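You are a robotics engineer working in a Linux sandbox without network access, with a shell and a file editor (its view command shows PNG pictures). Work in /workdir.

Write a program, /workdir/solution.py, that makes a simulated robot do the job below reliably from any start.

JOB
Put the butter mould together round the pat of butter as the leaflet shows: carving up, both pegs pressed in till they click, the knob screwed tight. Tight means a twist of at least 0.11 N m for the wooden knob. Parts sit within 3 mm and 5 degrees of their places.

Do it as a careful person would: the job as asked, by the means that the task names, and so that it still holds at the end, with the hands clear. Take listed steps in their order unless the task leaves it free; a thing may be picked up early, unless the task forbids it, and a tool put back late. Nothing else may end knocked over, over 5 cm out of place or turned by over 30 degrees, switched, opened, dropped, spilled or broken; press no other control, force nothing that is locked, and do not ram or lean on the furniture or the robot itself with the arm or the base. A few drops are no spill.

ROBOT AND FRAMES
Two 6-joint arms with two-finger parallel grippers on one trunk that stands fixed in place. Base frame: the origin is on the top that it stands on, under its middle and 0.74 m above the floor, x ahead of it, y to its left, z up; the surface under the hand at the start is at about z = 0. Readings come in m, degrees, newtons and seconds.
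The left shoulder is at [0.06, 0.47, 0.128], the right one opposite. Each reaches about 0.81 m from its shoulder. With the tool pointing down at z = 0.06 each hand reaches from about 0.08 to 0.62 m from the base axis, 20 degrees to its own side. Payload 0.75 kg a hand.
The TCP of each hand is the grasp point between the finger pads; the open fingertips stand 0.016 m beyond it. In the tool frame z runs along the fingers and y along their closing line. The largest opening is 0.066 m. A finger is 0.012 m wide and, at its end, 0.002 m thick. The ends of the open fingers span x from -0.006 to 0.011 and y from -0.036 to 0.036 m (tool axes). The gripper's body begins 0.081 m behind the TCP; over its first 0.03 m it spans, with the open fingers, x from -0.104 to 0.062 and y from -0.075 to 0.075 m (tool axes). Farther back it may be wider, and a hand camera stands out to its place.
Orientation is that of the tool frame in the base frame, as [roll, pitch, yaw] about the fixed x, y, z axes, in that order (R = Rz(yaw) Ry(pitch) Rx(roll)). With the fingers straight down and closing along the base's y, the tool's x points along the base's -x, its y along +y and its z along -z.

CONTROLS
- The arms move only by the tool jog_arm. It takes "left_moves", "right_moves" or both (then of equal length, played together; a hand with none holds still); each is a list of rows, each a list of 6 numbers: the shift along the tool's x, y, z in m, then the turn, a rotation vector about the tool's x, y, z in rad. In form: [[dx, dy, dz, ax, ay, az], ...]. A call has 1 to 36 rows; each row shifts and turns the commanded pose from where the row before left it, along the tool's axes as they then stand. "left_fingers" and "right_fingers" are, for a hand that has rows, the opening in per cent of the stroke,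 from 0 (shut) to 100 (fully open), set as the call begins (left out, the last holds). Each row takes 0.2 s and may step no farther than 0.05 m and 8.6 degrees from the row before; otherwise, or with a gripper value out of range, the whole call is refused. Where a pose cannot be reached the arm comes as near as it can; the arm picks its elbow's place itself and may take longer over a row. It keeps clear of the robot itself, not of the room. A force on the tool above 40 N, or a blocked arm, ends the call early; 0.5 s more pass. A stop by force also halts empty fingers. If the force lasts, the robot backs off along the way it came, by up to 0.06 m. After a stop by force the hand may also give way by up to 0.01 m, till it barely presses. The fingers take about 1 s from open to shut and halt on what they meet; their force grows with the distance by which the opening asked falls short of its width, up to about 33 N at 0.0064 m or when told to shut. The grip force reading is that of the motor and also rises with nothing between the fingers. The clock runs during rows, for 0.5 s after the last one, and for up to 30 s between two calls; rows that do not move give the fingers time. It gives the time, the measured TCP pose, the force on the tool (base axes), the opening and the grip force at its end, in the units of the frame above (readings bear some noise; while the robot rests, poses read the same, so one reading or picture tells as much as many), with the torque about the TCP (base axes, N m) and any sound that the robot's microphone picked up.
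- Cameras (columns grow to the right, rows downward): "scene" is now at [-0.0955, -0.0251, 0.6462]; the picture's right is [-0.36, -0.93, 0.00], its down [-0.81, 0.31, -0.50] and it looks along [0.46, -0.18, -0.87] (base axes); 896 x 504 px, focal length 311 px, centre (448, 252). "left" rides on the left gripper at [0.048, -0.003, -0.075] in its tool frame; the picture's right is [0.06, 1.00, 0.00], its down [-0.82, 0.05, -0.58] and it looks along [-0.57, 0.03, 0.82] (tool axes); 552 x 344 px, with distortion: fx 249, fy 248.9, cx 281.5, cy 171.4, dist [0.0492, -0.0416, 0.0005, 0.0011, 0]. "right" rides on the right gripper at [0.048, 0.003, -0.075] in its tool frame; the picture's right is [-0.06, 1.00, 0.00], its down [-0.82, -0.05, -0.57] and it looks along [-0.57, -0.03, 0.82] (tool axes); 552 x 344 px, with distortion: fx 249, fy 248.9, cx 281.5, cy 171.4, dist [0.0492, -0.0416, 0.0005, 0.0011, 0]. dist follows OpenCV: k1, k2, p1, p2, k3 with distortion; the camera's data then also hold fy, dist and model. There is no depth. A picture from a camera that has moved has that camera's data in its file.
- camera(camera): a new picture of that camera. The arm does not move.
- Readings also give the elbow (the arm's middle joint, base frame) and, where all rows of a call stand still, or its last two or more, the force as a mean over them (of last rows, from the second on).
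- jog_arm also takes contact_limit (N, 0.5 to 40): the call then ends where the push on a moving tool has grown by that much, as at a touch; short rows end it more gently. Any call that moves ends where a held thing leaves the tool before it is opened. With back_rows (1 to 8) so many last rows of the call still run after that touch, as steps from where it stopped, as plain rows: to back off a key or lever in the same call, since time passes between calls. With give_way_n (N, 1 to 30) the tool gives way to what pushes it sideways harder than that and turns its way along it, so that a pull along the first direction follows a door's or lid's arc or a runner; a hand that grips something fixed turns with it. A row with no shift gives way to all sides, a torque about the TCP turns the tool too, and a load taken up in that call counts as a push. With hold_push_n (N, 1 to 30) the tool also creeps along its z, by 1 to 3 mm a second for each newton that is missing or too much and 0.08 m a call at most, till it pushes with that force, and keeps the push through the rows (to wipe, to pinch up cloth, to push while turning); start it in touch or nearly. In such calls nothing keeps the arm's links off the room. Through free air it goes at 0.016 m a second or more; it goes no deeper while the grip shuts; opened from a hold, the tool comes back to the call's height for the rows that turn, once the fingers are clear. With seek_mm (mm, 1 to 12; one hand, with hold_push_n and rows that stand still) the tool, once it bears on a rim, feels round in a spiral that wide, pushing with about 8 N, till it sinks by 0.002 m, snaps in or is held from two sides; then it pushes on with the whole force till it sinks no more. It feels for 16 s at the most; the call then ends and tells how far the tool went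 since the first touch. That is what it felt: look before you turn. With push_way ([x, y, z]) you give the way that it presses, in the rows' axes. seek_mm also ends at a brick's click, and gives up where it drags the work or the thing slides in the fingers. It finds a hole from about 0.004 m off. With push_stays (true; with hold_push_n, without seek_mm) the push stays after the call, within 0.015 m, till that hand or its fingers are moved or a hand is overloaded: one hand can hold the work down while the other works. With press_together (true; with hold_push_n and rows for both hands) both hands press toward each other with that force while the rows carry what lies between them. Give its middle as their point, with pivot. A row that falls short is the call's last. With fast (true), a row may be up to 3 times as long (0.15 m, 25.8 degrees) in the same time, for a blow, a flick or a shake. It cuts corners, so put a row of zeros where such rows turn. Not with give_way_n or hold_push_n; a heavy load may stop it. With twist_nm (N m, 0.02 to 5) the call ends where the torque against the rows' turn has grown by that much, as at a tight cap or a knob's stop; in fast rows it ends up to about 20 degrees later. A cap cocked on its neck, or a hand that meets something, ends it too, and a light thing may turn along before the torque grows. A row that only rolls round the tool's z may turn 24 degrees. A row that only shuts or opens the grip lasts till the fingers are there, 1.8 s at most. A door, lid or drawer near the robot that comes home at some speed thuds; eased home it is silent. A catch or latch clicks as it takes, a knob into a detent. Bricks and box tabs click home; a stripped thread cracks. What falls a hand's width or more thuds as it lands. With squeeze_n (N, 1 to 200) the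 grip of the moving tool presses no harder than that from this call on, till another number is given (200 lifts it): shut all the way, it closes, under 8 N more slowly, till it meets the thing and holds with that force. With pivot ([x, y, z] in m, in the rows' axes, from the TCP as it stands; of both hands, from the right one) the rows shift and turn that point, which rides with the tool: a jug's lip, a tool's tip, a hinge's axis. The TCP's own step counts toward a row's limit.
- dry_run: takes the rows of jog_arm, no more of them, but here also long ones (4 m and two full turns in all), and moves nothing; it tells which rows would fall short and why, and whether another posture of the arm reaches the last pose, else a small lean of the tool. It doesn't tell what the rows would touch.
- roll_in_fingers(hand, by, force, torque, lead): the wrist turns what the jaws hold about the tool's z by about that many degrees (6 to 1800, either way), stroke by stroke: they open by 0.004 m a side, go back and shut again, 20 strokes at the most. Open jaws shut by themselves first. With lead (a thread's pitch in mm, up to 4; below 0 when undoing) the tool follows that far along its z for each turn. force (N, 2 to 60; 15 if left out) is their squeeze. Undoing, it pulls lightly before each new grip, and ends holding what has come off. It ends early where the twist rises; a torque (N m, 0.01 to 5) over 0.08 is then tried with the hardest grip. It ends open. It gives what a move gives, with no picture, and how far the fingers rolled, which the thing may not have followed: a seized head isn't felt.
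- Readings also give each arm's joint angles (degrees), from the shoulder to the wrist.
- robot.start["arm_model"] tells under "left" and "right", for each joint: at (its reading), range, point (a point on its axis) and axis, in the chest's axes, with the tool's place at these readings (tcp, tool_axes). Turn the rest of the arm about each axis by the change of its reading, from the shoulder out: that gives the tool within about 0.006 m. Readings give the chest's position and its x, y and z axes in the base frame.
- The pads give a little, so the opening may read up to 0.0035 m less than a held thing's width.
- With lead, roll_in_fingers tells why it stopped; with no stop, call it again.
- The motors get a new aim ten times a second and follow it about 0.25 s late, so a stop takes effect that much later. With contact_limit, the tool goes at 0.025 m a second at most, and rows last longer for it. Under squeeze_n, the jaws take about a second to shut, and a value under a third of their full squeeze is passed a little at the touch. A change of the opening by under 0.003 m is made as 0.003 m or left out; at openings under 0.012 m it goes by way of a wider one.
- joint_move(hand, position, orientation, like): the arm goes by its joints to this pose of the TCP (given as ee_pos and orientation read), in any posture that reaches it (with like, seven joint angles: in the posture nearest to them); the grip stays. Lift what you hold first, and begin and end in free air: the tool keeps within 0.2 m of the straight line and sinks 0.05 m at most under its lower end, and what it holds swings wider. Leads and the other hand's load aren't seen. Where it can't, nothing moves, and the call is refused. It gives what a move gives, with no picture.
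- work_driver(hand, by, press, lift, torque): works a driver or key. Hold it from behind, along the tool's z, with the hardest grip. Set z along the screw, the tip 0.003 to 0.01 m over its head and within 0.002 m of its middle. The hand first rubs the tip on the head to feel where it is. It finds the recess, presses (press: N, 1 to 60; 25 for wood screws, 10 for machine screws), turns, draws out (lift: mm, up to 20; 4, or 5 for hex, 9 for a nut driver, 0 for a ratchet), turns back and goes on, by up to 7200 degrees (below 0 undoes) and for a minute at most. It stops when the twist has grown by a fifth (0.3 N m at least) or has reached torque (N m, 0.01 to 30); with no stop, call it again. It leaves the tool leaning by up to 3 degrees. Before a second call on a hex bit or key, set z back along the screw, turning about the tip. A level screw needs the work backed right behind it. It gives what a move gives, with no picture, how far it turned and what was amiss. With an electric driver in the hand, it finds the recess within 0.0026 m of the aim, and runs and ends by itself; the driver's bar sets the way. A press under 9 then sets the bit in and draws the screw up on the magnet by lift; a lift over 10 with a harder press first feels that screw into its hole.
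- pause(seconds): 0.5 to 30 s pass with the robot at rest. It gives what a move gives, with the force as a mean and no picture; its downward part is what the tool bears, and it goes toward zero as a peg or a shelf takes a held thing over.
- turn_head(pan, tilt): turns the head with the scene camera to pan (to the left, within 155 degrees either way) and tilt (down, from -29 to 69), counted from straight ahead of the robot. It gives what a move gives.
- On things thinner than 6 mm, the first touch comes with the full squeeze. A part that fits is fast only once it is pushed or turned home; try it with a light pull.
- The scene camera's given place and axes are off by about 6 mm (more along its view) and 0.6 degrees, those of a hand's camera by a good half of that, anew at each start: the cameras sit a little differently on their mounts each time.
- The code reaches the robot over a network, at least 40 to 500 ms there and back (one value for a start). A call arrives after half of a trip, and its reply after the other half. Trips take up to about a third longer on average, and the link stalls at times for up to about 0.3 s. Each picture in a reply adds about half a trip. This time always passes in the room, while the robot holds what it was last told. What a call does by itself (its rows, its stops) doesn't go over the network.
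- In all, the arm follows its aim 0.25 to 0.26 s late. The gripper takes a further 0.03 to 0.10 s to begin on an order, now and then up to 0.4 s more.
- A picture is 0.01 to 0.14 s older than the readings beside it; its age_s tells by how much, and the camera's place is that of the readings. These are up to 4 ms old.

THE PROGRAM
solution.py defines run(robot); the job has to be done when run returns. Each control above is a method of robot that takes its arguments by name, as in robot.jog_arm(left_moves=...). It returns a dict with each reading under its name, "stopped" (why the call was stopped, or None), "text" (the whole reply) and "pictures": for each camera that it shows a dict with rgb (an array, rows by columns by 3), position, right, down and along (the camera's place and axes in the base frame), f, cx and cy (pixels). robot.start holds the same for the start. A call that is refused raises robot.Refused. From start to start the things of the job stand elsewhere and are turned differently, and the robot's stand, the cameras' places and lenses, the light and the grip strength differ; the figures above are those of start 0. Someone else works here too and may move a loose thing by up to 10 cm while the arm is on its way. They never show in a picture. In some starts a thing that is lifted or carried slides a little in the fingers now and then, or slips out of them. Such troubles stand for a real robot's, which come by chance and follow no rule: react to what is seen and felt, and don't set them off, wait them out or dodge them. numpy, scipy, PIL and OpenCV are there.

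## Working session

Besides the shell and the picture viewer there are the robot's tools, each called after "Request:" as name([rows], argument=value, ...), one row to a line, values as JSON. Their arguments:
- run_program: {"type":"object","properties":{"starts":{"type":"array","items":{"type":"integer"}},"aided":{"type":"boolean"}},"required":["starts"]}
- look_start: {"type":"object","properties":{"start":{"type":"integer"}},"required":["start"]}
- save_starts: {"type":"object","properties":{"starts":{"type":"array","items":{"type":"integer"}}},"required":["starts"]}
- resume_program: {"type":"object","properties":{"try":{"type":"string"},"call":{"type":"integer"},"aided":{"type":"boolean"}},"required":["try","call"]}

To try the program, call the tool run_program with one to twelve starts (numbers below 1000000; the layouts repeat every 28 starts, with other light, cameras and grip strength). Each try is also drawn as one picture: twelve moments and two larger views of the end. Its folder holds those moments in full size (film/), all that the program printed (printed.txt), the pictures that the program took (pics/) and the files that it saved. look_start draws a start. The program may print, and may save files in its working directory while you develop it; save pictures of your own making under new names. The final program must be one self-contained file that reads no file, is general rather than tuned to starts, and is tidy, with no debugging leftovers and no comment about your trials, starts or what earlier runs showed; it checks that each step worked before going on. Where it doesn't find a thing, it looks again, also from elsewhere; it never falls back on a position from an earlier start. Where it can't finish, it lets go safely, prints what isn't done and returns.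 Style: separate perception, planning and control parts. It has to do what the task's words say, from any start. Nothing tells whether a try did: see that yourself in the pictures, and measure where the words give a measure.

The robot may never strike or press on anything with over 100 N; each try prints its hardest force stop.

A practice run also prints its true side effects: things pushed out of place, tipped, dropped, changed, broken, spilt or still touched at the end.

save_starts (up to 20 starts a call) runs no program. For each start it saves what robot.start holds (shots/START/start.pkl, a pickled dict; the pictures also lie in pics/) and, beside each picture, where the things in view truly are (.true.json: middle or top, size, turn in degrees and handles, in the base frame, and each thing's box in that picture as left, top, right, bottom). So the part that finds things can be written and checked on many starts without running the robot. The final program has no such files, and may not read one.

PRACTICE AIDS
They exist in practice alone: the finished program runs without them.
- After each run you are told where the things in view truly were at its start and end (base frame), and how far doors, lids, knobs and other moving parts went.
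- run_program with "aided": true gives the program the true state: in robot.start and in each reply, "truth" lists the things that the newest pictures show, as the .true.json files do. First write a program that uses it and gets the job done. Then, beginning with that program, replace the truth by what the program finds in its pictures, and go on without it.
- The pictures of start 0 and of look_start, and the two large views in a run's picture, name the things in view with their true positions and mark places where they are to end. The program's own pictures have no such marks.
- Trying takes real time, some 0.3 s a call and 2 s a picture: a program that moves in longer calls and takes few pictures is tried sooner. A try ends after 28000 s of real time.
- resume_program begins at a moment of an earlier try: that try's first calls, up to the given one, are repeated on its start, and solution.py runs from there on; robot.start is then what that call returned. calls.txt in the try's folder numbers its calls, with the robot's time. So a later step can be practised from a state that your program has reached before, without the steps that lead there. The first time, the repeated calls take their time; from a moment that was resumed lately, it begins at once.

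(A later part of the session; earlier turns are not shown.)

```bash
cd /workdir; python3 -c "
import json,collections
D=collections.defaultdict(list)
for s in range(28):
    try: t=json.load(open(f'shots/{s}/pics/000_scene.true.json'))['things']
    except Exception as e: print(s,e); continue
    b=[x for x in t if x['name']=='butter mould base'][0]
    print(s,b['centre'],b['yaw'],len(t), [x['name'] for x in t if x['name'] not in ('butter mould base','carved print block','butter pat','grooved side board','end board','clamp yoke','press plate','locking peg','wooden knob','work board','butter mould leaflet')])
    for x in t:
        D[x['name']].append((s,[round(x['centre'][i]-b['centre'][i],3) for i in range(2)],x['centre'],x['size'],x['yaw'],x['tilt'],x['foot_top_z']))
for k,v in D.items():
    print(k)
    for r in v: print('  ',*r)
"
```

```text
0 [0.315, -0.06, 0.022] -90.0 15 []
1 [0.265, -0.01, 0.022] -90.0 15 []
2 [0.255, 0.034, 0.022] -90.0 15 []
3 [0.31, 0.021, 0.022] -90.0 15 []
4 [0.315, -0.06, 0.022] -90.0 15 []
5 [0.315, -0.01, 0.022] -90.0 15 []
6 [0.265, -0.01, 0.022] -90.0 15 []
7 [0.315, 0.04, 0.022] -90.0 15 []
8 [0.315, -0.06, 0.022] -90.0 15 []
9 [0.313, -0.079, 0.022] -11.0 15 []
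10 [0.313, -0.041, 0.022] -19.0 15 []
11 [0.255, -0.072, 0.022] -89.0 15 []
12 [0.257, 0.079, 0.022] -73.0 15 []
13 [0.315, 0.003, 0.022] 1.0 15 []
14 [0.265, -0.06, 0.022] -90.0 15 []
15 [0.31, -0.045, 0.022] -90.0 15 []
16 [0.31, -0.045, 0.022] -91.0 15 []
17 [0.315, 0.083, 0.022] 18.0 15 []
18 [0.265, -0.01, 0.022] -90.0 15 []
19 [0.265, -0.06, 0.022] -90.0 15 []
20 [0.286, -0.052, 0.022] -48.0 15 []
21 [0.265, -0.01, 0.022] -90.0 15 []
22 [0.312, -0.037, 0.022] 93.0 15 []
23 [0.306, -0.104, 0.022] 169.0 15 []
24 [0.315, 0.09, 0.022] -90.0 15 []
25 [0.265, -0.01, 0.022] -90.0 15 []
26 [0.259, 0.002, 0.022] -20.0 15 []
27 [0.315, -0.01, 0.022] -90.0 15 []
butter mould base
   0 [0.0, 0.0] [0.315, -0.06, 0.022] [0.21, 0.12, 0.02] -90.0 0 [0.012, 0.032]
   1 [0.0, 0.0] [0.265, -0.01, 0.022] [0.21, 0.12, 0.02] -90.0 0 [0.012, 0.032]
   2 [0.0, 0.0] [0.255, 0.034, 0.022] [0.21, 0.12, 0.02] -90.0 0 [0.012, 0.032]
   3 [0.0, 0.0] [0.31, 0.021, 0.022] [0.21, 0.12, 0.02] -90.0 0 [0.012, 0.032]
   4 [0.0, 0.0] [0.315, -0.06, 0.022] [0.21, 0.12, 0.02] -90.0 0 [0.012, 0.032]
   5 [0.0, 0.0] [0.315, -0.01, 0.022] [0.21, 0.12, 0.02] -90.0 0 [0.012, 0.032]
   6 [0.0, 0.0] [0.265, -0.01, 0.022] [0.21, 0.12, 0.02] -90.0 0 [0.012, 0.032]
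   7 [0.0, 0.0] [0.315, 0.04, 0.022] [0.21, 0.12, 0.02] -90.0 0 [0.012, 0.032]
   8 [0.0, 0.0] [0.315, -0.06, 0.022] [0.21, 0.12, 0.02] -90.0 0 [0.012, 0.032]
   9 [0.0, 0.0] [0.313, -0.079, 0.022] [0.21, 0.12, 0.02] -11.0 0 [0.012, 0.032]
   10 [0.0, 0.0] [0.313, -0.041, 0.022] [0.21, 0.12, 0.02] -19.0 0 [0.012, 0.032]
   11 [0.0, 0.0] [0.255, -0.072, 0.022] [0.21, 0.12, 0.02] -89.0 0 [0.012, 0.032]
   12 [0.0, 0.0] [0.257, 0.079, 0.022] [0.21, 0.12, 0.02] -73.0 0 [0.012, 0.032]
   13 [0.0, 0.0] [0.315, 0.003, 0.022] [0.21, 0.12, 0.02] 1.0 0 [0.012, 0.032]
   14 [0.0, 0.0] [0.265, -0.06, 0.022] [0.21, 0.12, 0.02] -90.0 0 [0.012, 0.032]
   15 [0.0, 0.0] [0.31, -0.045, 0.022] [0.21, 0.12, 0.02] -90.0 0 [0.012, 0.032]
   16 [0.0, 0.0] [0.31, -0.045, 0.022] [0.21, 0.12, 0.02] -91.0 0 [0.012, 0.032]
   17 [0.0, 0.0] [0.315, 0.083, 0.022] [0.21, 0.12, 0.02] 18.0 0 [0.012, 0.032]
   18 [0.0, 0.0] [0.265, -0.01, 0.022] [0.21, 0.12, 0.02] -90.0 0 [0.012, 0.032]
   19 [0.0, 0.0] [0.265, -0.06, 0.022] [0.21, 0.12, 0.02] -90.0 0 [0.012, 0.032]
   20 [0.0, 0.0] [0.286, -0.052, 0.022] [0.21, 0.12, 0.02] -48.0 0 [0.012, 0.032]
   21 [0.0, 0.0] [0.265, -0.01, 0.022] [0.21, 0.12, 0.02] -90.0 0 [0.012, 0.032]
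   22 [0.0, 0.0] [0.312, -0.037, 0.022] [0.21, 0.12, 0.02] 93.0 0 [0.012, 0.032]
   23 [0.0, 0.0] [0.306, -0.104, 0.022] [0.21, 0.12, 0.02] 169.0 0 [0.012, 0.032]
   24 [0.0, 0.0] [0.315, 0.09, 0.022] [0.21, 0.12, 0.02] -90.0 0 [0.012, 0.032]
   25 [0.0, 0.0] [0.265, -0.01, 0.022] [0.21, 0.12, 0.02] -90.0 0 [0.012, 0.032]
   26 [0.0, 0.0] [0.259, 0.002, 0.022] [0.21, 0.12, 0.02] -20.0 0 [0.012, 0.032]
   27 [0.0, 0.0] [0.315, -0.01, 0.022] [0.21, 0.12, 0.02] -90.0 0 [0.012, 0.032]
carved print block
   0 [-0.08, 0.324] [0.235, 0.264, 0.018] [0.099, 0.059, 0.012] 169.0 0 [0.012, 0.024]
   1 [-0.077, 0.238] [0.188, 0.228, 0.018] [0.099, 0.059, 0.012] -118.0 0 [0.012, 0.024]
   2 [-0.043, 0.232] [0.212, 0.266, 0.018] [0.099, 0.059, 0.012] 29.0 0 [0.012, 0.024]
   3 [-0.131, 0.112] [0.179, 0.133, 0.013] [0.099, 0.059, 0.012] 8.0 7 [0.0, 0.026]
   4 [-0.082, 0.211] [0.233, 0.151, 0.018] [0.099, 0.059, 0.012] -23.0 0 [0.012, 0.024]
   5 [-0.098, 0.22] [0.217, 0.21, 0.017] [0.099, 0.059, 0.012] -18.0 11 [0.0, 0.033]
   6 [-0.077, 0.216] [0.188, 0.206, 0.018] [0.099, 0.059, 0.012] 42.0 0 [0.012, 0.024]
   7 [-0.074, 0.343] [0.241, 0.383, 0.018] [0.099, 0.059, 0.012] 127.0 0 [0.012, 0.024]
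   8 [-0.066, 0.249] [0.249, 0.189, 0.018] [0.099, 0.059, 0.012] -148.0 0 [0.012, 0.024]
   9 [-0.118, 0.255] [0.195, 0.176, 0.014] [0.099, 0.059, 0.012] -55.0 9 [0.0, 0.027]
   10 [-0.025, 0.418] [0.288, 0.377, 0.018] [0.099, 0.059, 0.012] -53.0 0 [0.012, 0.024]
   11 [-0.105, 0.294] [0.15, 0.222, 0.015] [0.099, 0.059, 0.012] 74.0 13 [0.0, 0.031]
   12 [-0.033, 0.355] [0.224, 0.434, 0.018] [0.099, 0.059, 0.012] -88.0 0 [0.012, 0.024]
   13 [-0.103, 0.197] [0.212, 0.2, 0.016] [0.099, 0.059, 0.012] -166.0 11 [0.0, 0.032]
   14 [-0.087, 0.257] [0.178, 0.197, 0.018] [0.099, 0.059, 0.012] -161.0 0 [0.012, 0.024]
   15 [-0.077, 0.276] [0.233, 0.231, 0.018] [0.099, 0.059, 0.012] -121.0 0 [0.012, 0.024]
   16 [-0.072, 0.267] [0.238, 0.222, 0.018] [0.099, 0.059, 0.012] 101.0 0 [0.012, 0.024]
   17 [-0.205, 0.105] [0.11, 0.188, 0.006] [0.099, 0.059, 0.012] 23.0 0 [0.0, 0.012]
   18 [-0.113, 0.223] [0.152, 0.213, 0.014] [0.099, 0.059, 0.012] -49.0 9 [0.0, 0.029]
   19 [-0.146, 0.131] [0.119, 0.071, 0.006] [0.099, 0.059, 0.012] 3.0 0 [0.0, 0.012]
   20 [-0.04, 0.319] [0.246, 0.267, 0.018] [0.099, 0.059, 0.012] -70.0 0 [0.012, 0.024]
   21 [-0.165, 0.014] [0.1, 0.004, 0.006] [0.099, 0.059, 0.012] 99.0 0 [0.0, 0.012]
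   22 [-0.111, 0.199] [0.201, 0.162, 0.012] [0.099, 0.059, 0.012] -91.0 13 [0.0, 0.025]
   23 [-0.052, 0.277] [0.254, 0.173, 0.018] [0.099, 0.059, 0.012] -46.0 0 [0.012, 0.024]
   24 [-0.098, 0.251] [0.217, 0.341, 0.016] [0.099, 0.059, 0.012] -107.0 14 [0.0, 0.033]
   25 [-0.11, 0.071] [0.155, 0.061, 0.013] [0.099, 0.059, 0.012] -86.0 14 [0.0, 0.027]
   26 [-0.068, 0.33] [0.191, 0.332, 0.018] [0.099, 0.059, 0.012] -67.0 0 [0.012, 0.024]
   27 [-0.118, 0.027] [0.197, 0.017, 0.013] [0.099, 0.059, 0.012] 97.0 11 [0.0, 0.025]
butter pat
   0 [0.07, 0.176] [0.385, 0.116, 0.034] [0.094, 0.054, 0.04] 1.0 0 [0.014, 0.054]
   1 [0.065, 0.2] [0.33, 0.19, 0.034] [0.094, 0.054, 0.04] -90.0 0 [0.014, 0.054]
   2 [0.128, -0.087] [0.383, -0.053, 0.032] [0.094, 0.054, 0.04] -15.0 0 [0.012, 0.052]
   3 [0.066, 0.2] [0.376, 0.221, 0.034] [0.094, 0.054, 0.04] -90.0 0 [0.014, 0.054]
   4 [0.086, 0.179] [0.401, 0.119, 0.034] [0.094, 0.054, 0.04] 77.0 0 [0.014, 0.054]
   5 [0.082, 0.173] [0.397, 0.163, 0.034] [0.094, 0.054, 0.04] 74.0 0 [0.014, 0.054]
   6 [0.077, 0.179] [0.342, 0.169, 0.034] [0.094, 0.054, 0.04] -108.0 0 [0.014, 0.054]
   7 [0.065, 0.2] [0.38, 0.24, 0.034] [0.094, 0.054, 0.04] -90.0 0 [0.014, 0.054]
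   8 [0.065, 0.2] [0.38, 0.14, 0.034] [0.094, 0.054, 0.04] -90.0 0 [0.014, 0.054]
   9 [0.059, 0.154] [0.372, 0.075, 0.034] [0.094, 0.054, 0.04] -78.0 2 [0.012, 0.056]
   10 [0.062, 0.225] [0.375, 0.184, 0.034] [0.094, 0.054, 0.04] -91.0 0 [0.014, 0.054]
   11 [0.063, 0.2] [0.318, 0.128, 0.034] [0.094, 0.054, 0.04] -89.0 0 [0.014, 0.054]
   12 [0.073, 0.211] [0.33, 0.29, 0.034] [0.094, 0.054, 0.04] -90.0 0 [0.014, 0.054]
   13 [0.028, 0.117] [0.343, 0.12, 0.033] [0.094, 0.054, 0.04] 5.0 3 [0.012, 0.055]
   14 [0.065, 0.2] [0.33, 0.14, 0.034] [0.094, 0.054, 0.04] -90.0 0 [0.014, 0.054]
   15 [0.067, 0.2] [0.377, 0.155, 0.034] [0.094, 0.054, 0.04] -90.0 0 [0.014, 0.054]
   16 [0.075, 0.177] [0.385, 0.132, 0.034] [0.094, 0.054, 0.04] -78.0 0 [0.014, 0.054]
   17 [0.065, 0.157] [0.38, 0.24, 0.034] [0.094, 0.054, 0.04] -90.0 0 [0.014, 0.054]
   18 [0.014, 0.216] [0.279, 0.206, 0.034] [0.094, 0.054, 0.04] -4.0 2 [0.012, 0.055]
   19 [0.069, 0.219] [0.334, 0.159, 0.034] [0.094, 0.054, 0.04] 180.0 0 [0.014, 0.054]
   20 [0.08, 0.177] [0.366, 0.125, 0.034] [0.094, 0.054, 0.04] -92.0 0 [0.014, 0.054]
   21 [0.036, 0.186] [0.301, 0.176, 0.034] [0.094, 0.054, 0.04] -107.0 0 [0.014, 0.054]
   22 [0.052, 0.192] [0.364, 0.155, 0.034] [0.094, 0.054, 0.04] -68.0 0 [0.014, 0.054]
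   23 [0.074, 0.244] [0.38, 0.14, 0.034] [0.094, 0.054, 0.04] -90.0 0 [0.014, 0.054]
   24 [0.213, -0.053] [0.528, 0.037, 0.032] [0.094, 0.054, 0.04] 80.0 0 [0.012, 0.052]
   25 [0.065, 0.2] [0.33, 0.19, 0.034] [0.094, 0.054, 0.04] -90.0 0 [0.014, 0.054]
   26 [0.07, 0.209] [0.329, 0.211, 0.034] [0.094, 0.054, 0.04] -175.0 0 [0.014, 0.054]
   27 [0.065, 0.2] [0.38, 0.19, 0.034] [0.094, 0.054, 0.04] -90.0 0 [0.014, 0.054]
grooved side board
   0 [0.108, -0.235] [0.423, -0.295, 0.052] [0.18, 0.012, 0.073] -90.0 0 [0.015, 0.088]
   0 [0.172, -0.235] [0.487, -0.295, 0.052] [0.18, 0.012, 0.073] -90.0 0 [0.015, 0.088]
   1 [0.108, -0.235] [0.373, -0.245, 0.052] [0.18, 0.012, 0.073] -90.0 0 [0.015, 0.088]
   1 [0.172, -0.235] [0.437, -0.245, 0.052] [0.18, 0.012, 0.073] -90.0 0 [0.015, 0.088]
   2 [0.108, -0.235] [0.363, -0.201, 0.052] [0.18, 0.012, 0.073] -90.0 0 [0.015, 0.088]
   2 [0.172, -0.235] [0.427, -0.201, 0.052] [0.18, 0.012, 0.073] -90.0 0 [0.015, 0.088]
   3 [0.107, -0.235] [0.417, -0.214, 0.052] [0.18, 0.012, 0.073] -90.0 0 [0.015, 0.088]
   3 [0.171, -0.235] [0.481, -0.214, 0.052] [0.18, 0.012, 0.073] -90.0 0 [0.015, 0.088]
   4 [0.108, -0.235] [0.423, -0.295, 0.052] [0.18, 0.012, 0.073] -90.0 0 [0.015, 0.088]
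   4 [0.172, -0.235] [0.487, -0.295, 0.052] [0.18, 0.012, 0.073] -90.0 0 [0.015, 0.088]
   5 [0.108, -0.235] [0.423, -0.245, 0.052] [0.18, 0.012, 0.073] -90.0 0 [0.015, 0.088]
   5 [0.172, -0.235] [0.487, -0.245, 0.052] [0.18, 0.012, 0.073] -90.0 0 [0.015, 0.088]
   6 [0.108, -0.235] [0.373, -0.245, 0.052] [0.18, 0.012, 0.073] -90.0 0 [0.015, 0.088]
   6 [0.172, -0.235] [0.437, -0.245, 0.052] [0.18, 0.012, 0.073] -90.0 0 [0.015, 0.088]
   7 [0.108, -0.235] [0.423, -0.195, 0.052] [0.18, 0.012, 0.073] -90.0 0 [0.015, 0.088]
   7 [0.172, -0.235] [0.487, -0.195, 0.052] [0.18, 0.012, 0.073] -90.0 0 [0.015, 0.088]
   8 [0.108, -0.235] [0.423, -0.295, 0.052] [0.18, 0.012, 0.073] -90.0 0 [0.015, 0.088]
   8 [0.172, -0.235] [0.487, -0.295, 0.052] [0.18, 0.012, 0.073] -90.0 0 [0.015, 0.088]
   9 [0.11, -0.216] [0.423, -0.295, 0.052] [0.18, 0.012, 0.073] -90.0 0 [0.015, 0.088]
   9 [0.174, -0.216] [0.487, -0.295, 0.052] [0.18, 0.012, 0.073] -90.0 0 [0.015, 0.088]
   10 [0.101, -0.21] [0.414, -0.251, 0.052] [0.18, 0.012, 0.073] -91.0 0 [0.015, 0.088]
   10 [0.165, -0.211] [0.478, -0.252, 0.052] [0.18, 0.012, 0.073] -91.0 0 [0.015, 0.088]
   11 [0.111, -0.234] [0.366, -0.306, 0.052] [0.18, 0.012, 0.073] -89.0 0 [0.015, 0.088]
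   11 [0.175, -0.234] [0.43, -0.306, 0.052] [0.18, 0.012, 0.073] -89.0 0 [0.015, 0.088]
   12 [0.116, -0.224] [0.373, -0.145, 0.052] [0.18, 0.012, 0.073] -90.0 0 [0.015, 0.088]
   12 [0.18, -0.224] [0.437, -0.145, 0.052] [0.18, 0.012, 0.073] -90.0 0 [0.015, 0.088]
   13 [0.108, -0.248] [0.423, -0.245, 0.052] [0.18, 0.012, 0.073] -90.0 0 [0.015, 0.088]
   13 [0.172, -0.248] [0.487, -0.245, 0.052] [0.18, 0.012, 0.073] -90.0 0 [0.015, 0.088]
   14 [0.108, -0.235] [0.373, -0.295, 0.052] [0.18, 0.012, 0.073] -90.0 0 [0.015, 0.088]
   14 [0.172, -0.235] [0.437, -0.295, 0.052] [0.18, 0.012, 0.073] -90.0 0 [0.015, 0.088]
   15 [0.107, -0.235] [0.417, -0.28, 0.052] [0.18, 0.012, 0.073] -90.0 0 [0.015, 0.088]
   15 [0.171, -0.236] [0.481, -0.281, 0.052] [0.18, 0.012, 0.073] -90.0 0 [0.015, 0.088]
   16 [0.106, -0.236] [0.416, -0.281, 0.052] [0.18, 0.012, 0.073] -91.0 0 [0.015, 0.088]
   16 [0.17, -0.236] [0.48, -0.281, 0.052] [0.18, 0.012, 0.073] -91.0 0 [0.015, 0.088]
   17 [0.108, -0.278] [0.423, -0.195, 0.052] [0.18, 0.012, 0.073] -90.0 0 [0.015, 0.088]
   17 [0.172, -0.278] [0.487, -0.195, 0.052] [0.18, 0.012, 0.073] -90.0 0 [0.015, 0.088]
   18 [0.108, -0.235] [0.373, -0.245, 0.052] [0.18, 0.012, 0.073] -90.0 0 [0.015, 0.088]
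   18 [0.172, -0.235] [0.437, -0.245, 0.052] [0.18, 0.012, 0.073] -90.0 0 [0.015, 0.088]
   19 [0.108, -0.235] [0.373, -0.295, 0.052] [0.18, 0.012, 0.073] -90.0 0 [0.015, 0.088]
   19 [0.172, -0.235] [0.437, -0.295, 0.052] [0.18, 0.012, 0.073] -90.0 0 [0.015, 0.088]
   20 [0.11, -0.26] [0.396, -0.312, 0.052] [0.18, 0.012, 0.073] -92.0 0 [0.015, 0.088]
   20 [0.174, -0.262] [0.46, -0.314, 0.052] [0.18, 0.012, 0.073] -92.0 0 [0.015, 0.088]
   21 [0.108, -0.235] [0.373, -0.245, 0.052] [0.18, 0.012, 0.073] -90.0 0 [0.015, 0.088]
   21 [0.172, -0.235] [0.437, -0.245, 0.052] [0.18, 0.012, 0.073] -90.0 0 [0.015, 0.088]
   22 [0.111, -0.258] [0.423, -0.295, 0.052] [0.18, 0.012, 0.073] -90.0 0 [0.015, 0.088]
   22 [0.175, -0.258] [0.487, -0.295, 0.052] [0.18, 0.012, 0.073] -90.0 0 [0.015, 0.088]
   23 [0.117, -0.191] [0.423, -0.295, 0.052] [0.18, 0.012, 0.073] -90.0 0 [0.015, 0.088]
   23 [0.181, -0.191] [0.487, -0.295, 0.052] [0.18, 0.012, 0.073] -90.0 0 [0.015, 0.088]
   24 [0.108, -0.235] [0.423, -0.145, 0.052] [0.18, 0.012, 0.073] -90.0 0 [0.015, 0.088]
   24 [0.172, -0.235] [0.487, -0.145, 0.052] [0.18, 0.012, 0.073] -90.0 0 [0.015, 0.088]
   25 [0.108, -0.235] [0.373, -0.245, 0.052] [0.18, 0.012, 0.073] -90.0 0 [0.015, 0.088]
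   25 [0.172, -0.235] [0.437, -0.245, 0.052] [0.18, 0.012, 0.073] -90.0 0 [0.015, 0.088]
   26 [0.108, -0.197] [0.367, -0.195, 0.052] [0.18, 0.012, 0.073] -90.0 0 [0.015, 0.088]
   26 [0.172, -0.197] [0.431, -0.195, 0.052] [0.18, 0.012, 0.073] -90.0 0 [0.015, 0.088]
   27 [0.108, -0.235] [0.423, -0.245, 0.052] [0.18, 0.012, 0.073] -90.0 0 [0.015, 0.088]
   27 [0.172, -0.235] [0.487, -0.245, 0.052] [0.18, 0.012, 0.073] -90.0 0 [0.015, 0.088]
end board
   0 [-0.02, -0.161] [0.295, -0.221, 0.043] [0.008, 0.069, 0.062] -90.0 0 [0.012, 0.074]
   0 [-0.02, -0.209] [0.295, -0.269, 0.043] [0.008, 0.069, 0.062] -90.0 0 [0.012, 0.074]
   1 [-0.02, -0.161] [0.245, -0.171, 0.043] [0.008, 0.069, 0.062] -90.0 0 [0.012, 0.074]
   1 [-0.02, -0.209] [0.245, -0.219, 0.043] [0.008, 0.069, 0.062] -90.0 0 [0.012, 0.074]
   2 [-0.02, -0.161] [0.235, -0.127, 0.043] [0.008, 0.069, 0.062] -90.0 0 [0.012, 0.074]
   2 [-0.02, -0.209] [0.235, -0.175, 0.043] [0.008, 0.069, 0.062] -90.0 0 [0.012, 0.074]
   3 [-0.021, -0.161] [0.289, -0.14, 0.043] [0.008, 0.069, 0.062] -90.0 0 [0.012, 0.074]
   3 [-0.021, -0.209] [0.289, -0.188, 0.043] [0.008, 0.069, 0.062] -90.0 0 [0.012, 0.074]
   4 [-0.02, -0.161] [0.295, -0.221, 0.043] [0.008, 0.069, 0.062] -90.0 0 [0.012, 0.074]
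   4 [-0.02, -0.209] [0.295, -0.269, 0.043] [0.008, 0.069, 0.062] -90.0 0 [0.012, 0.074]
   5 [-0.02, -0.161] [0.295, -0.171, 0.043] [0.008, 0.069, 0.062] -90.0 0 [0.012, 0.074]
   5 [-0.02, -0.209] [0.295, -0.219, 0.043] [0.008, 0.069, 0.062] -90.0 0 [0.012, 0.074]
   6 [-0.02, -0.161] [0.245, -0.171, 0.043] [0.008, 0.069, 0.062] -90.0 0 [0.012, 0.074]
   6 [-0.02, -0.209] [0.245, -0.219, 0.043] [0.008, 0.069, 0.062] -90.0 0 [0.012, 0.074]
   7 [-0.02, -0.161] [0.295, -0.121, 0.043] [0.008, 0.069, 0.062] -90.0 0 [0.012, 0.074]
   7 [-0.02, -0.209] [0.295, -0.169, 0.043] [0.008, 0.069, 0.062] -90.0 0 [0.012, 0.074]
   8 [-0.02, -0.161] [0.295, -0.221, 0.043] [0.008, 0.069, 0.062] -90.0 0 [0.012, 0.074]
   8 [-0.02, -0.209] [0.295, -0.269, 0.043] [0.008, 0.069, 0.062] -90.0 0 [0.012, 0.074]
   9 [-0.018, -0.142] [0.295, -0.221, 0.043] [0.008, 0.069, 0.062] -90.0 0 [0.012, 0.074]
   9 [-0.018, -0.19] [0.295, -0.269, 0.043] [0.008, 0.069, 0.062] -90.0 0 [0.012, 0.074]
   10 [-0.026, -0.135] [0.287, -0.176, 0.043] [0.008, 0.069, 0.062] -91.0 0 [0.012, 0.074]
< truncated lines 195-279 >
...4]
   24 [-0.035, -0.441] [0.28, -0.351, 0.008] [0.016, 0.106, 0.034] 94.0 90 [0.0, 0.016]
   25 [-0.101, -0.267] [0.164, -0.277, 0.023] [0.016, 0.106, 0.034] 102.0 7 [0.0, 0.047]
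   25 [-0.059, -0.37] [0.206, -0.38, 0.029] [0.016, 0.106, 0.034] -176.0 0 [0.012, 0.046]
   26 [-0.11, -0.227] [0.149, -0.225, 0.023] [0.016, 0.106, 0.034] 106.0 7 [0.0, 0.047]
   26 [-0.039, -0.382] [0.22, -0.38, 0.023] [0.016, 0.106, 0.034] -11.0 7 [0.0, 0.047]
   27 [-0.106, -0.194] [0.209, -0.204, 0.017] [0.016, 0.106, 0.034] -177.0 0 [0.0, 0.034]
   27 [-0.094, -0.338] [0.221, -0.348, 0.023] [0.016, 0.106, 0.034] 11.0 7 [0.0, 0.047]
press plate
   0 [0.165, 0.2] [0.48, 0.14, 0.022] [0.098, 0.058, 0.02] -90.0 0 [0.012, 0.032]
   1 [0.165, 0.2] [0.43, 0.19, 0.022] [0.098, 0.058, 0.02] -90.0 0 [0.012, 0.032]
   2 [0.081, 0.204] [0.336, 0.238, 0.024] [0.098, 0.058, 0.02] 53.0 0 [0.014, 0.034]
   3 [0.17, 0.086] [0.48, 0.107, 0.022] [0.098, 0.058, 0.02] -4.0 0 [0.012, 0.032]
   4 [0.165, 0.2] [0.48, 0.14, 0.022] [0.098, 0.058, 0.02] -90.0 0 [0.012, 0.032]
   5 [0.165, 0.2] [0.48, 0.19, 0.022] [0.098, 0.058, 0.02] -90.0 0 [0.012, 0.032]
   6 [0.165, 0.2] [0.43, 0.19, 0.022] [0.098, 0.058, 0.02] -90.0 0 [0.012, 0.032]
   7 [0.164, 0.107] [0.479, 0.147, 0.022] [0.098, 0.058, 0.02] -135.0 0 [0.012, 0.032]
   8 [0.165, 0.2] [0.48, 0.14, 0.022] [0.098, 0.058, 0.02] -90.0 0 [0.012, 0.032]
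   9 [0.166, 0.153] [0.479, 0.074, 0.022] [0.098, 0.058, 0.02] -28.0 0 [0.012, 0.032]
   10 [0.162, 0.224] [0.475, 0.183, 0.022] [0.098, 0.058, 0.02] -91.0 0 [0.012, 0.032]
   11 [0.164, 0.179] [0.419, 0.107, 0.022] [0.098, 0.058, 0.02] 117.0 0 [0.012, 0.032]
   12 [0.176, 0.135] [0.433, 0.214, 0.022] [0.098, 0.058, 0.02] 73.0 0 [0.012, 0.032]
   13 [0.165, 0.187] [0.48, 0.19, 0.022] [0.098, 0.058, 0.02] -90.0 0 [0.012, 0.032]
   14 [0.172, 0.137] [0.437, 0.077, 0.022] [0.098, 0.058, 0.02] 85.0 0 [0.012, 0.032]
   15 [0.163, 0.164] [0.473, 0.119, 0.022] [0.098, 0.058, 0.02] 127.0 0 [0.012, 0.032]
   16 [0.167, 0.199] [0.477, 0.154, 0.022] [0.098, 0.058, 0.02] -91.0 0 [0.012, 0.032]
   17 [0.165, 0.157] [0.48, 0.24, 0.022] [0.098, 0.058, 0.02] -90.0 0 [0.012, 0.032]
   18 [0.168, 0.159] [0.433, 0.149, 0.022] [0.098, 0.058, 0.02] 179.0 0 [0.012, 0.032]
   19 [0.138, 0.125] [0.403, 0.065, 0.022] [0.098, 0.058, 0.02] 32.0 0 [0.012, 0.032]
   20 [0.177, 0.188] [0.463, 0.136, 0.022] [0.098, 0.058, 0.02] -151.0 0 [0.012, 0.032]
   21 [0.169, 0.131] [0.434, 0.121, 0.022] [0.098, 0.058, 0.02] 119.0 0 [0.012, 0.032]
   22 [0.168, 0.177] [0.48, 0.14, 0.022] [0.098, 0.058, 0.02] -90.0 0 [0.012, 0.032]
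   23 [0.178, 0.194] [0.484, 0.09, 0.022] [0.098, 0.058, 0.02] -101.0 0 [0.012, 0.032]
   24 [0.165, 0.2] [0.48, 0.29, 0.022] [0.098, 0.058, 0.02] -90.0 0 [0.012, 0.032]
   25 [0.165, 0.2] [0.43, 0.19, 0.022] [0.098, 0.058, 0.02] -90.0 0 [0.012, 0.032]
   26 [0.164, 0.238] [0.423, 0.24, 0.022] [0.098, 0.058, 0.02] -90.0 0 [0.012, 0.032]
   27 [0.178, 0.175] [0.493, 0.165, 0.022] [0.098, 0.058, 0.02] 75.0 0 [0.012, 0.032]
locking peg
   0 [0.15, 0.028] [0.465, -0.032, 0.06] [0.018, 0.018, 0.096] -90.0 0 [0.012, 0.109]
   0 [0.15, -0.028] [0.465, -0.088, 0.06] [0.018, 0.018, 0.096] -90.0 0 [0.012, 0.109]
   1 [0.15, 0.028] [0.415, 0.018, 0.06] [0.018, 0.018, 0.096] -90.0 0 [0.012, 0.109]
   1 [0.15, -0.028] [0.415, -0.038, 0.06] [0.018, 0.018, 0.096] -90.0 0 [0.012, 0.109]
   2 [0.15, 0.028] [0.405, 0.062, 0.06] [0.018, 0.018, 0.096] -90.0 0 [0.012, 0.109]
   2 [0.15, -0.028] [0.405, 0.006, 0.06] [0.018, 0.018, 0.096] -90.0 0 [0.012, 0.109]
   3 [0.15, 0.028] [0.46, 0.049, 0.06] [0.018, 0.018, 0.096] -90.0 0 [0.012, 0.109]
   3 [0.15, -0.028] [0.46, -0.007, 0.06] [0.018, 0.018, 0.096] -90.0 0 [0.012, 0.109]
   4 [0.15, 0.028] [0.465, -0.032, 0.06] [0.018, 0.018, 0.096] -90.0 0 [0.012, 0.109]
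   4 [0.15, -0.028] [0.465, -0.088, 0.06] [0.018, 0.018, 0.096] -90.0 0 [0.012, 0.109]
   5 [0.15, 0.028] [0.465, 0.018, 0.06] [0.018, 0.018, 0.096] -90.0 0 [0.012, 0.109]
   5 [0.15, -0.028] [0.465, -0.038, 0.06] [0.018, 0.018, 0.096] -90.0 0 [0.012, 0.109]
   6 [0.15, 0.028] [0.415, 0.018, 0.06] [0.018, 0.018, 0.096] -90.0 0 [0.012, 0.109]
   6 [0.15, -0.028] [0.415, -0.038, 0.06] [0.018, 0.018, 0.096] -90.0 0 [0.012, 0.109]
   7 [0.15, 0.028] [0.465, 0.068, 0.06] [0.018, 0.018, 0.096] -90.0 0 [0.012, 0.109]
   7 [0.15, -0.028] [0.465, 0.012, 0.06] [0.018, 0.018, 0.096] -90.0 0 [0.012, 0.109]
   8 [0.15, 0.028] [0.465, -0.032, 0.06] [0.018, 0.018, 0.096] -90.0 0 [0.012, 0.109]
   8 [0.15, -0.028] [0.465, -0.088, 0.06] [0.018, 0.018, 0.096] -90.0 0 [0.012, 0.109]
   9 [0.152, 0.047] [0.465, -0.032, 0.06] [0.018, 0.018, 0.096] -90.0 0 [0.012, 0.109]
   9 [0.152, -0.009] [0.465, -0.088, 0.06] [0.018, 0.018, 0.096] -90.0 0 [0.012, 0.109]
   10 [0.146, 0.053] [0.459, 0.012, 0.06] [0.018, 0.018, 0.096] -91.0 0 [0.012, 0.109]
   10 [0.145, -0.003] [0.458, -0.044, 0.06] [0.018, 0.018, 0.096] -91.0 0 [0.012, 0.109]
   11 [0.15, 0.029] [0.405, -0.043, 0.06] [0.018, 0.018, 0.096] -89.0 0 [0.012, 0.109]
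   11 [0.151, -0.027] [0.406, -0.099, 0.06] [0.018, 0.018, 0.096] -89.0 0 [0.012, 0.109]
   12 [0.158, 0.039] [0.415, 0.118, 0.06] [0.018, 0.018, 0.096] -90.0 0 [0.012, 0.109]
   12 [0.158, -0.017] [0.415, 0.062, 0.06] [0.018, 0.018, 0.096] -90.0 0 [0.012, 0.109]
   13 [0.15, 0.015] [0.465, 0.018, 0.06] [0.018, 0.018, 0.096] -90.0 0 [0.012, 0.109]
   13 [0.15, -0.041] [0.465, -0.038, 0.06] [0.018, 0.018, 0.096] -90.0 0 [0.012, 0.109]
   14 [0.15, 0.028] [0.415, -0.032, 0.06] [0.018, 0.018, 0.096] -90.0 0 [0.012, 0.109]
   14 [0.15, -0.028] [0.415, -0.088, 0.06] [0.018, 0.018, 0.096] -90.0 0 [0.012, 0.109]
   15 [0.151, 0.027] [0.461, -0.018, 0.06] [0.018, 0.018, 0.096] -90.0 0 [0.012, 0.109]
   15 [0.15, -0.029] [0.46, -0.074, 0.06] [0.018, 0.018, 0.096] -90.0 0 [0.012, 0.109]
   16 [0.151, 0.027] [0.461, -0.018, 0.06] [0.018, 0.018, 0.096] -91.0 0 [0.012, 0.109]
   16 [0.15, -0.029] [0.46, -0.074, 0.06] [0.018, 0.018, 0.096] -91.0 0 [0.012, 0.109]
   17 [0.15, -0.015] [0.465, 0.068, 0.06] [0.018, 0.018, 0.096] -90.0 0 [0.012, 0.109]
   17 [0.15, -0.071] [0.465, 0.012, 0.06] [0.018, 0.018, 0.096] -90.0 0 [0.012, 0.109]
   18 [0.15, 0.028] [0.415, 0.018, 0.06] [0.018, 0.018, 0.096] -90.0 0 [0.012, 0.109]
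   18 [0.15, -0.028] [0.415, -0.038, 0.06] [0.018, 0.018, 0.096] -90.0 0 [0.012, 0.109]
   19 [0.15, 0.028] [0.415, -0.032, 0.06] [0.018, 0.018, 0.096] -90.0 0 [0.012, 0.109]
   19 [0.15, -0.028] [0.415, -0.088, 0.06] [0.018, 0.018, 0.096] -90.0 0 [0.012, 0.109]
   20 [0.16, 0.002] [0.446, -0.05, 0.06] [0.018, 0.018, 0.096] -92.0 0 [0.012, 0.109]
   20 [0.158, -0.054] [0.444, -0.106, 0.06] [0.018, 0.018, 0.096] -92.0 0 [0.012, 0.109]
   21 [0.15, 0.028] [0.415, 0.018, 0.06] [0.018, 0.018, 0.096] -90.0 0 [0.012, 0.109]
   21 [0.15, -0.028] [0.415, -0.038, 0.06] [0.018, 0.018, 0.096] -90.0 0 [0.012, 0.109]
   22 [0.153, 0.005] [0.465, -0.032, 0.06] [0.018, 0.018, 0.096] -90.0 0 [0.012, 0.109]
   22 [0.153, -0.051] [0.465, -0.088, 0.06] [0.018, 0.018, 0.096] -90.0 0 [0.012, 0.109]
   23 [0.159, 0.072] [0.465, -0.032, 0.06] [0.018, 0.018, 0.096] -90.0 0 [0.012, 0.109]
   23 [0.159, 0.016] [0.465, -0.088, 0.06] [0.018, 0.018, 0.096] -90.0 0 [0.012, 0.109]
   24 [0.15, 0.028] [0.465, 0.118, 0.06] [0.018, 0.018, 0.096] -90.0 0 [0.012, 0.109]
   24 [0.15, -0.028] [0.465, 0.062, 0.06] [0.018, 0.018, 0.096] -90.0 0 [0.012, 0.109]
   25 [0.15, 0.028] [0.415, 0.018, 0.06] [0.018, 0.018, 0.096] -90.0 0 [0.012, 0.109]
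   25 [0.15, -0.028] [0.415, -0.038, 0.06] [0.018, 0.018, 0.096] -90.0 0 [0.012, 0.109]
   26 [0.149, 0.066] [0.408, 0.068, 0.06] [0.018, 0.018, 0.096] -90.0 0 [0.012, 0.109]
   26 [0.149, 0.01] [0.408, 0.012, 0.06] [0.018, 0.018, 0.096] -90.0 0 [0.012, 0.109]
   27 [0.15, 0.028] [0.465, 0.018, 0.06] [0.018, 0.018, 0.096] -90.0 0 [0.012, 0.109]
   27 [0.15, -0.028] [0.465, -0.038, 0.06] [0.018, 0.018, 0.096] -90.0 0 [0.012, 0.109]
wooden knob
   0 [0.086, 0.366] [0.401, 0.306, 0.028] [0.032, 0.032, 0.032] -9.0 0 [0.012, 0.044]
   1 [0.167, 0.306] [0.432, 0.296, 0.028] [0.032, 0.032, 0.032] -85.0 0 [0.012, 0.044]
   2 [0.15, 0.328] [0.405, 0.362, 0.028] [0.032, 0.032, 0.032] -38.0 0 [0.012, 0.044]
   3 [0.13, 0.287] [0.44, 0.308, 0.028] [0.032, 0.032, 0.032] 132.0 0 [0.012, 0.044]
   4 [0.087, 0.385] [0.402, 0.325, 0.028] [0.032, 0.032, 0.032] 92.0 0 [0.012, 0.044]
   5 [0.113, 0.366] [0.428, 0.356, 0.028] [0.032, 0.032, 0.032] 117.0 0 [0.012, 0.044]
   6 [0.033, 0.274] [0.298, 0.264, 0.028] [0.032, 0.032, 0.032] 38.0 0 [0.012, 0.044]
   7 [0.016, 0.4] [0.331, 0.44, 0.028] [0.032, 0.032, 0.032] -79.0 0 [0.012, 0.044]
   8 [-0.008, 0.409] [0.307, 0.349, 0.028] [0.032, 0.032, 0.032] 174.0 0 [0.012, 0.044]
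   9 [0.044, 0.434] [0.357, 0.355, 0.028] [0.032, 0.032, 0.032] 21.0 0 [0.012, 0.044]
   10 [0.045, 0.324] [0.358, 0.283, 0.028] [0.032, 0.032, 0.032] 72.0 0 [0.012, 0.044]
   11 [0.08, 0.352] [0.335, 0.28, 0.028] [0.032, 0.032, 0.032] 160.0 0 [0.012, 0.044]
   12 [0.152, 0.35] [0.409, 0.429, 0.028] [0.032, 0.032, 0.032] 48.0 0 [0.012, 0.044]
   13 [-0.008, 0.249] [0.307, 0.252, 0.028] [0.032, 0.032, 0.032] -147.0 0 [0.012, 0.044]
   14 [0.086, 0.303] [0.351, 0.243, 0.028] [0.032, 0.032, 0.032] 51.0 0 [0.012, 0.044]
   15 [0.027, 0.29] [0.337, 0.245, 0.028] [0.032, 0.032, 0.032] -94.0 0 [0.012, 0.044]
   16 [0.133, 0.368] [0.443, 0.323, 0.028] [0.032, 0.032, 0.032] -24.0 0 [0.012, 0.044]
   17 [0.056, 0.267] [0.371, 0.35, 0.028] [0.032, 0.032, 0.032] -117.0 0 [0.012, 0.044]
   18 [0.014, 0.346] [0.279, 0.336, 0.028] [0.032, 0.032, 0.032] -173.0 0 [0.012, 0.044]
   19 [0.102, 0.374] [0.367, 0.314, 0.028] [0.032, 0.032, 0.032] 160.0 0 [0.012, 0.044]
   20 [0.049, 0.365] [0.335, 0.313, 0.028] [0.032, 0.032, 0.032] -165.0 0 [0.012, 0.044]
   21 [0.074, 0.376] [0.339, 0.366, 0.028] [0.032, 0.032, 0.032] -52.0 0 [0.012, 0.044]
   22 [-0.006, 0.364] [0.306, 0.327, 0.028] [0.032, 0.032, 0.032] 86.0 0 [0.012, 0.044]
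   23 [0.012, 0.451] [0.318, 0.347, 0.028] [0.032, 0.032, 0.032] 161.0 0 [0.012, 0.044]
   24 [0.043, 0.391] [0.358, 0.481, 0.028] [0.032, 0.032, 0.032] 157.0 0 [0.012, 0.044]
   25 [0.098, 0.308] [0.363, 0.298, 0.028] [0.032, 0.032, 0.032] 180.0 0 [0.012, 0.044]
   26 [0.029, 0.31] [0.288, 0.312, 0.028] [0.032, 0.032, 0.032] -97.0 0 [0.012, 0.044]
   27 [0.086, 0.347] [0.401, 0.337, 0.028] [0.032, 0.032, 0.032] -45.0 0 [0.012, 0.044]
work board
   0 [0.065, 0.0] [0.38, -0.06, 0.024] [0.84, 0.31, 0.047] -90.0 0 [0.0, 0.047]
   1 [0.065, 0.0] [0.33, -0.01, 0.024] [0.84, 0.31, 0.047] -90.0 0 [0.0, 0.047]
   2 [0.065, 0.0] [0.32, 0.034, 0.024] [0.84, 0.31, 0.047] -90.0 0 [0.0, 0.047]
   3 [0.065, 0.0] [0.375, 0.021, 0.024] [0.84, 0.31, 0.047] -90.0 0 [0.0, 0.047]
   4 [0.065, 0.0] [0.38, -0.06, 0.024] [0.84, 0.31, 0.047] -90.0 0 [0.0, 0.047]
   5 [0.065, 0.0] [0.38, -0.01, 0.024] [0.84, 0.31, 0.047] -90.0 0 [0.0, 0.047]
   6 [0.065, 0.0] [0.33, -0.01, 0.024] [0.84, 0.31, 0.047] -90.0 0 [0.0, 0.047]
   7 [0.065, 0.0] [0.38, 0.04, 0.024] [0.84, 0.31, 0.047] -90.0 0 [0.0, 0.047]
   8 [0.065, 0.0] [0.38, -0.06, 0.024] [0.84, 0.31, 0.047] -90.0 0 [0.0, 0.047]
   9 [0.067, 0.019] [0.38, -0.06, 0.024] [0.84, 0.31, 0.047] -90.0 0 [0.0, 0.047]
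   10 [0.06, 0.025] [0.373, -0.016, 0.024] [0.84, 0.31, 0.047] -91.0 0 [0.0, 0.047]
   11 [0.065, 0.0] [0.32, -0.072, 0.024] [0.84, 0.31, 0.047] -89.0 0 [0.0, 0.047]
   12 [0.073, 0.011] [0.33, 0.09, 0.024] [0.84, 0.31, 0.047] -90.0 0 [0.0, 0.047]
   13 [0.065, -0.013] [0.38, -0.01, 0.024] [0.84, 0.31, 0.047] -90.0 0 [0.0, 0.047]
   14 [0.065, 0.0] [0.33, -0.06, 0.024] [0.84, 0.31, 0.047] -90.0 0 [0.0, 0.047]
   15 [0.065, 0.0] [0.375, -0.045, 0.024] [0.84, 0.31, 0.047] -90.0 0 [0.0, 0.047]
   16 [0.065, 0.0] [0.375, -0.045, 0.024] [0.84, 0.31, 0.047] -91.0 0 [0.0, 0.047]
   17 [0.065, -0.043] [0.38, 0.04, 0.024] [0.84, 0.31, 0.047] -90.0 0 [0.0, 0.047]
   18 [0.065, 0.0] [0.33, -0.01, 0.024] [0.84, 0.31, 0.047] -90.0 0 [0.0, 0.047]
   19 [0.065, 0.0] [0.33, -0.06, 0.024] [0.84, 0.31, 0.047] -90.0 0 [0.0, 0.047]
   20 [0.074, -0.023] [0.36, -0.075, 0.024] [0.84, 0.31, 0.047] -92.0 0 [0.0, 0.047]
   21 [0.065, 0.0] [0.33, -0.01, 0.024] [0.84, 0.31, 0.047] -90.0 0 [0.0, 0.047]
   22 [0.068, -0.023] [0.38, -0.06, 0.024] [0.84, 0.31, 0.047] -90.0 0 [0.0, 0.047]
   23 [0.074, 0.044] [0.38, -0.06, 0.024] [0.84, 0.31, 0.047] -90.0 0 [0.0, 0.047]
   24 [0.065, 0.0] [0.38, 0.09, 0.024] [0.84, 0.31, 0.047] -90.0 0 [0.0, 0.047]
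   25 [0.065, 0.0] [0.33, -0.01, 0.024] [0.84, 0.31, 0.047] -90.0 0 [0.0, 0.047]
   26 [0.064, 0.038] [0.323, 0.04, 0.024] [0.84, 0.31, 0.047] -90.0 0 [0.0, 0.047]
   27 [0.065, 0.0] [0.38, -0.01, 0.024] [0.84, 0.31, 0.047] -90.0 0 [0.0, 0.047]
butter mould leaflet
   0 [0.33, 0.27] [0.645, 0.21, 0.133] [0.42, 0.193, 0.265] -90.0 0 [0.0, 0.265]
   1 [0.33, 0.27] [0.595, 0.26, 0.133] [0.42, 0.193, 0.265] -90.0 0 [0.0, 0.265]
   2 [0.346, 0.272] [0.601, 0.306, 0.133] [0.42, 0.193, 0.265] -90.0 0 [0.0, 0.265]
   3 [0.344, 0.253] [0.654, 0.274, 0.133] [0.42, 0.193, 0.265] -90.0 0 [0.0, 0.265]
   4 [0.33, 0.27] [0.645, 0.21, 0.133] [0.42, 0.193, 0.265] -90.0 0 [0.0, 0.265]
   5 [0.33, 0.269] [0.645, 0.259, 0.133] [0.42, 0.193, 0.265] -90.0 0 [0.0, 0.265]
   6 [0.33, 0.27] [0.595, 0.26, 0.133] [0.42, 0.193, 0.265] -90.0 0 [0.0, 0.265]
   7 [0.33, 0.27] [0.645, 0.31, 0.133] [0.42, 0.193, 0.265] -90.0 0 [0.0, 0.265]
   8 [0.33, 0.27] [0.645, 0.21, 0.133] [0.42, 0.193, 0.265] -90.0 0 [0.0, 0.265]
   9 [0.337, 0.28] [0.65, 0.201, 0.133] [0.42, 0.193, 0.265] -91.0 0 [0.0, 0.265]
   10 [0.332, 0.301] [0.645, 0.26, 0.133] [0.42, 0.193, 0.265] -90.0 0 [0.0, 0.265]
   11 [0.34, 0.282] [0.595, 0.21, 0.133] [0.42, 0.193, 0.265] -90.0 0 [0.0, 0.265]
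   12 [0.342, 0.27] [0.599, 0.349, 0.133] [0.42, 0.193, 0.265] -91.0 0 [0.0, 0.265]
   13 [0.33, 0.257] [0.645, 0.26, 0.133] [0.42, 0.193, 0.265] -90.0 0 [0.0, 0.265]
   14 [0.338, 0.252] [0.603, 0.192, 0.133] [0.42, 0.193, 0.265] -91.0 0 [0.0, 0.265]
   15 [0.335, 0.255] [0.645, 0.21, 0.133] [0.42, 0.193, 0.265] -90.0 0 [0.0, 0.265]
   16 [0.335, 0.255] [0.645, 0.21, 0.133] [0.42, 0.193, 0.265] -90.0 0 [0.0, 0.265]
   17 [0.33, 0.227] [0.645, 0.31, 0.133] [0.42, 0.193, 0.265] -90.0 0 [0.0, 0.265]
   18 [0.33, 0.27] [0.595, 0.26, 0.133] [0.42, 0.193, 0.265] -90.0 0 [0.0, 0.265]
   19 [0.33, 0.27] [0.595, 0.21, 0.133] [0.42, 0.193, 0.265] -90.0 0 [0.0, 0.265]
   20 [0.359, 0.262] [0.645, 0.21, 0.133] [0.42, 0.193, 0.265] -90.0 0 [0.0, 0.265]
   21 [0.33, 0.27] [0.595, 0.26, 0.133] [0.42, 0.193, 0.265] -90.0 0 [0.0, 0.265]
   22 [0.333, 0.247] [0.645, 0.21, 0.133] [0.42, 0.193, 0.265] -90.0 0 [0.0, 0.265]
   23 [0.339, 0.314] [0.645, 0.21, 0.133] [0.42, 0.193, 0.265] -90.0 0 [0.0, 0.265]
   24 [0.33, 0.27] [0.645, 0.36, 0.133] [0.42, 0.193, 0.265] -90.0 0 [0.0, 0.265]
   25 [0.337, 0.275] [0.602, 0.265, 0.133] [0.42, 0.193, 0.265] -90.0 0 [0.0, 0.265]
   26 [0.34, 0.29] [0.599, 0.292, 0.133] [0.42, 0.193, 0.265] -91.0 0 [0.0, 0.265]
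   27 [0.33, 0.27] [0.645, 0.26, 0.133] [0.42, 0.193, 0.265] -90.0 0 [0.0, 0.265]
```

```bash
cd /workdir; python3 -c "
import json,collections
for s in range(28):
    t=json.load(open(f'shots/{s}/pics/000_scene.true.json'))['things']
    w=[x for x in t if x['name']=='work board'][0]
    print(s,w['centre'][:2],[(x['centre'],x['yaw'],x['tilt']) for x in t if x['name']=='clamp yoke'])
"
python3 -c "
from PIL import Image
ims=[Image.open(f'shots/{s}/pics/000_scene.png') for s in (9,22,17,24)]
W=Image.new('RGB',(1792,1008))
for i,m in enumerate(ims): W.paste(m,((i%2)*896,(i//2)*504))
W.save('pics/a.png')
"
```

```text
0 [0.38, -0.06] [([0.19, -0.256, 0.023], 128.0, 7), ([0.272, -0.431, 0.029], 172.0, 0)]
1 [0.33, -0.01] [([0.149, -0.163, 0.017], 167.0, 0), ([0.176, -0.302, 0.029], -177.0, 0)]
2 [0.32, 0.034] [([0.138, -0.03, 0.023], -137.0, 7), ([0.123, -0.195, 0.023], 53.0, 8)]
3 [0.375, 0.021] [([0.236, -0.385, 0.017], -121.0, 0), ([0.195, -0.191, 0.017], 164.0, 0)]
4 [0.38, -0.06] [([0.243, -0.416, 0.029], -175.0, 0), ([0.189, -0.23, 0.017], -12.0, 0)]
5 [0.38, -0.01] [([0.3, -0.29, 0.029], -90.0, 0), ([0.185, -0.152, 0.017], 15.0, 0)]
6 [0.33, -0.01] [([0.156, -0.316, 0.017], -12.0, 0), ([0.25, -0.345, 0.029], -90.0, 0)]
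7 [0.38, 0.04] [([0.194, -0.23, 0.017], 15.0, 0), ([0.217, -0.325, 0.023], 107.0, 7)]
8 [0.38, -0.06] [([0.209, -0.334, 0.023], 81.0, 7), ([0.228, -0.415, 0.023], 101.0, 7)]
9 [0.38, -0.06] [([0.297, -0.386, 0.029], 70.0, 0), ([0.186, -0.27, 0.017], -159.0, 0)]
10 [0.373, -0.016] [([0.267, -0.42, 0.023], 54.0, 7), ([0.219, -0.202, 0.029], -2.0, 0)]
11 [0.32, -0.072] [([0.211, -0.391, 0.029], 71.0, 0), ([0.134, -0.302, 0.008], -159.0, 90)]
12 [0.33, 0.09] [([0.144, -0.188, 0.023], 59.0, 7), ([0.164, -0.293, 0.023], -21.0, 7)]
13 [0.38, -0.01] [([0.221, -0.369, 0.023], -12.0, 7), ([0.184, -0.177, 0.023], -111.0, 7)]
14 [0.33, -0.06] [([0.187, -0.33, 0.023], -77.0, 7), ([0.225, -0.478, 0.023], -49.0, 7)]
15 [0.375, -0.045] [([0.195, -0.366, 0.023], -115.0, 7), ([0.169, -0.111, 0.008], -48.0, 90)]
16 [0.375, -0.045] [([0.202, -0.313, 0.023], 92.0, 7), ([0.194, -0.136, 0.023], 142.0, 7)]
17 [0.38, 0.04] [([0.193, -0.228, 0.023], 124.0, 7), ([0.25, -0.344, 0.023], 171.0, 7)]
18 [0.33, -0.01] [([0.142, -0.297, 0.008], -166.0, 90), ([0.243, -0.365, 0.029], 151.0, 0)]
19 [0.33, -0.06] [([0.229, -0.434, 0.029], 102.0, 0), ([0.143, -0.323, 0.017], 153.0, 0)]
20 [0.36, -0.075] [([0.147, -0.302, 0.008], -48.0, 90), ([0.225, -0.459, 0.023], -165.0, 7)]
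21 [0.33, -0.01] [([0.25, -0.344, 0.029], -44.0, 0), ([0.174, -0.382, 0.023], -169.0, 7)]
22 [0.38, -0.06] [([0.202, -0.217, 0.017], 164.0, 0), ([0.214, -0.451, 0.008], -158.0, 90)]
23 [0.38, -0.06] [([0.224, -0.368, 0.023], -72.0, 7), ([0.279, -0.477, 0.023], 163.0, 7)]
24 [0.38, 0.09] [([0.191, 0.006, 0.017], 172.0, 0), ([0.28, -0.351, 0.008], 94.0, 90)]
25 [0.33, -0.01] [([0.164, -0.277, 0.023], 102.0, 7), ([0.206, -0.38, 0.029], -176.0, 0)]
26 [0.323, 0.04] [([0.149, -0.225, 0.023], 106.0, 7), ([0.22, -0.38, 0.023], -11.0, 7)]
27 [0.38, -0.01] [([0.209, -0.204, 0.017], -177.0, 0), ([0.221, -0.348, 0.023], 11.0, 7)]
```

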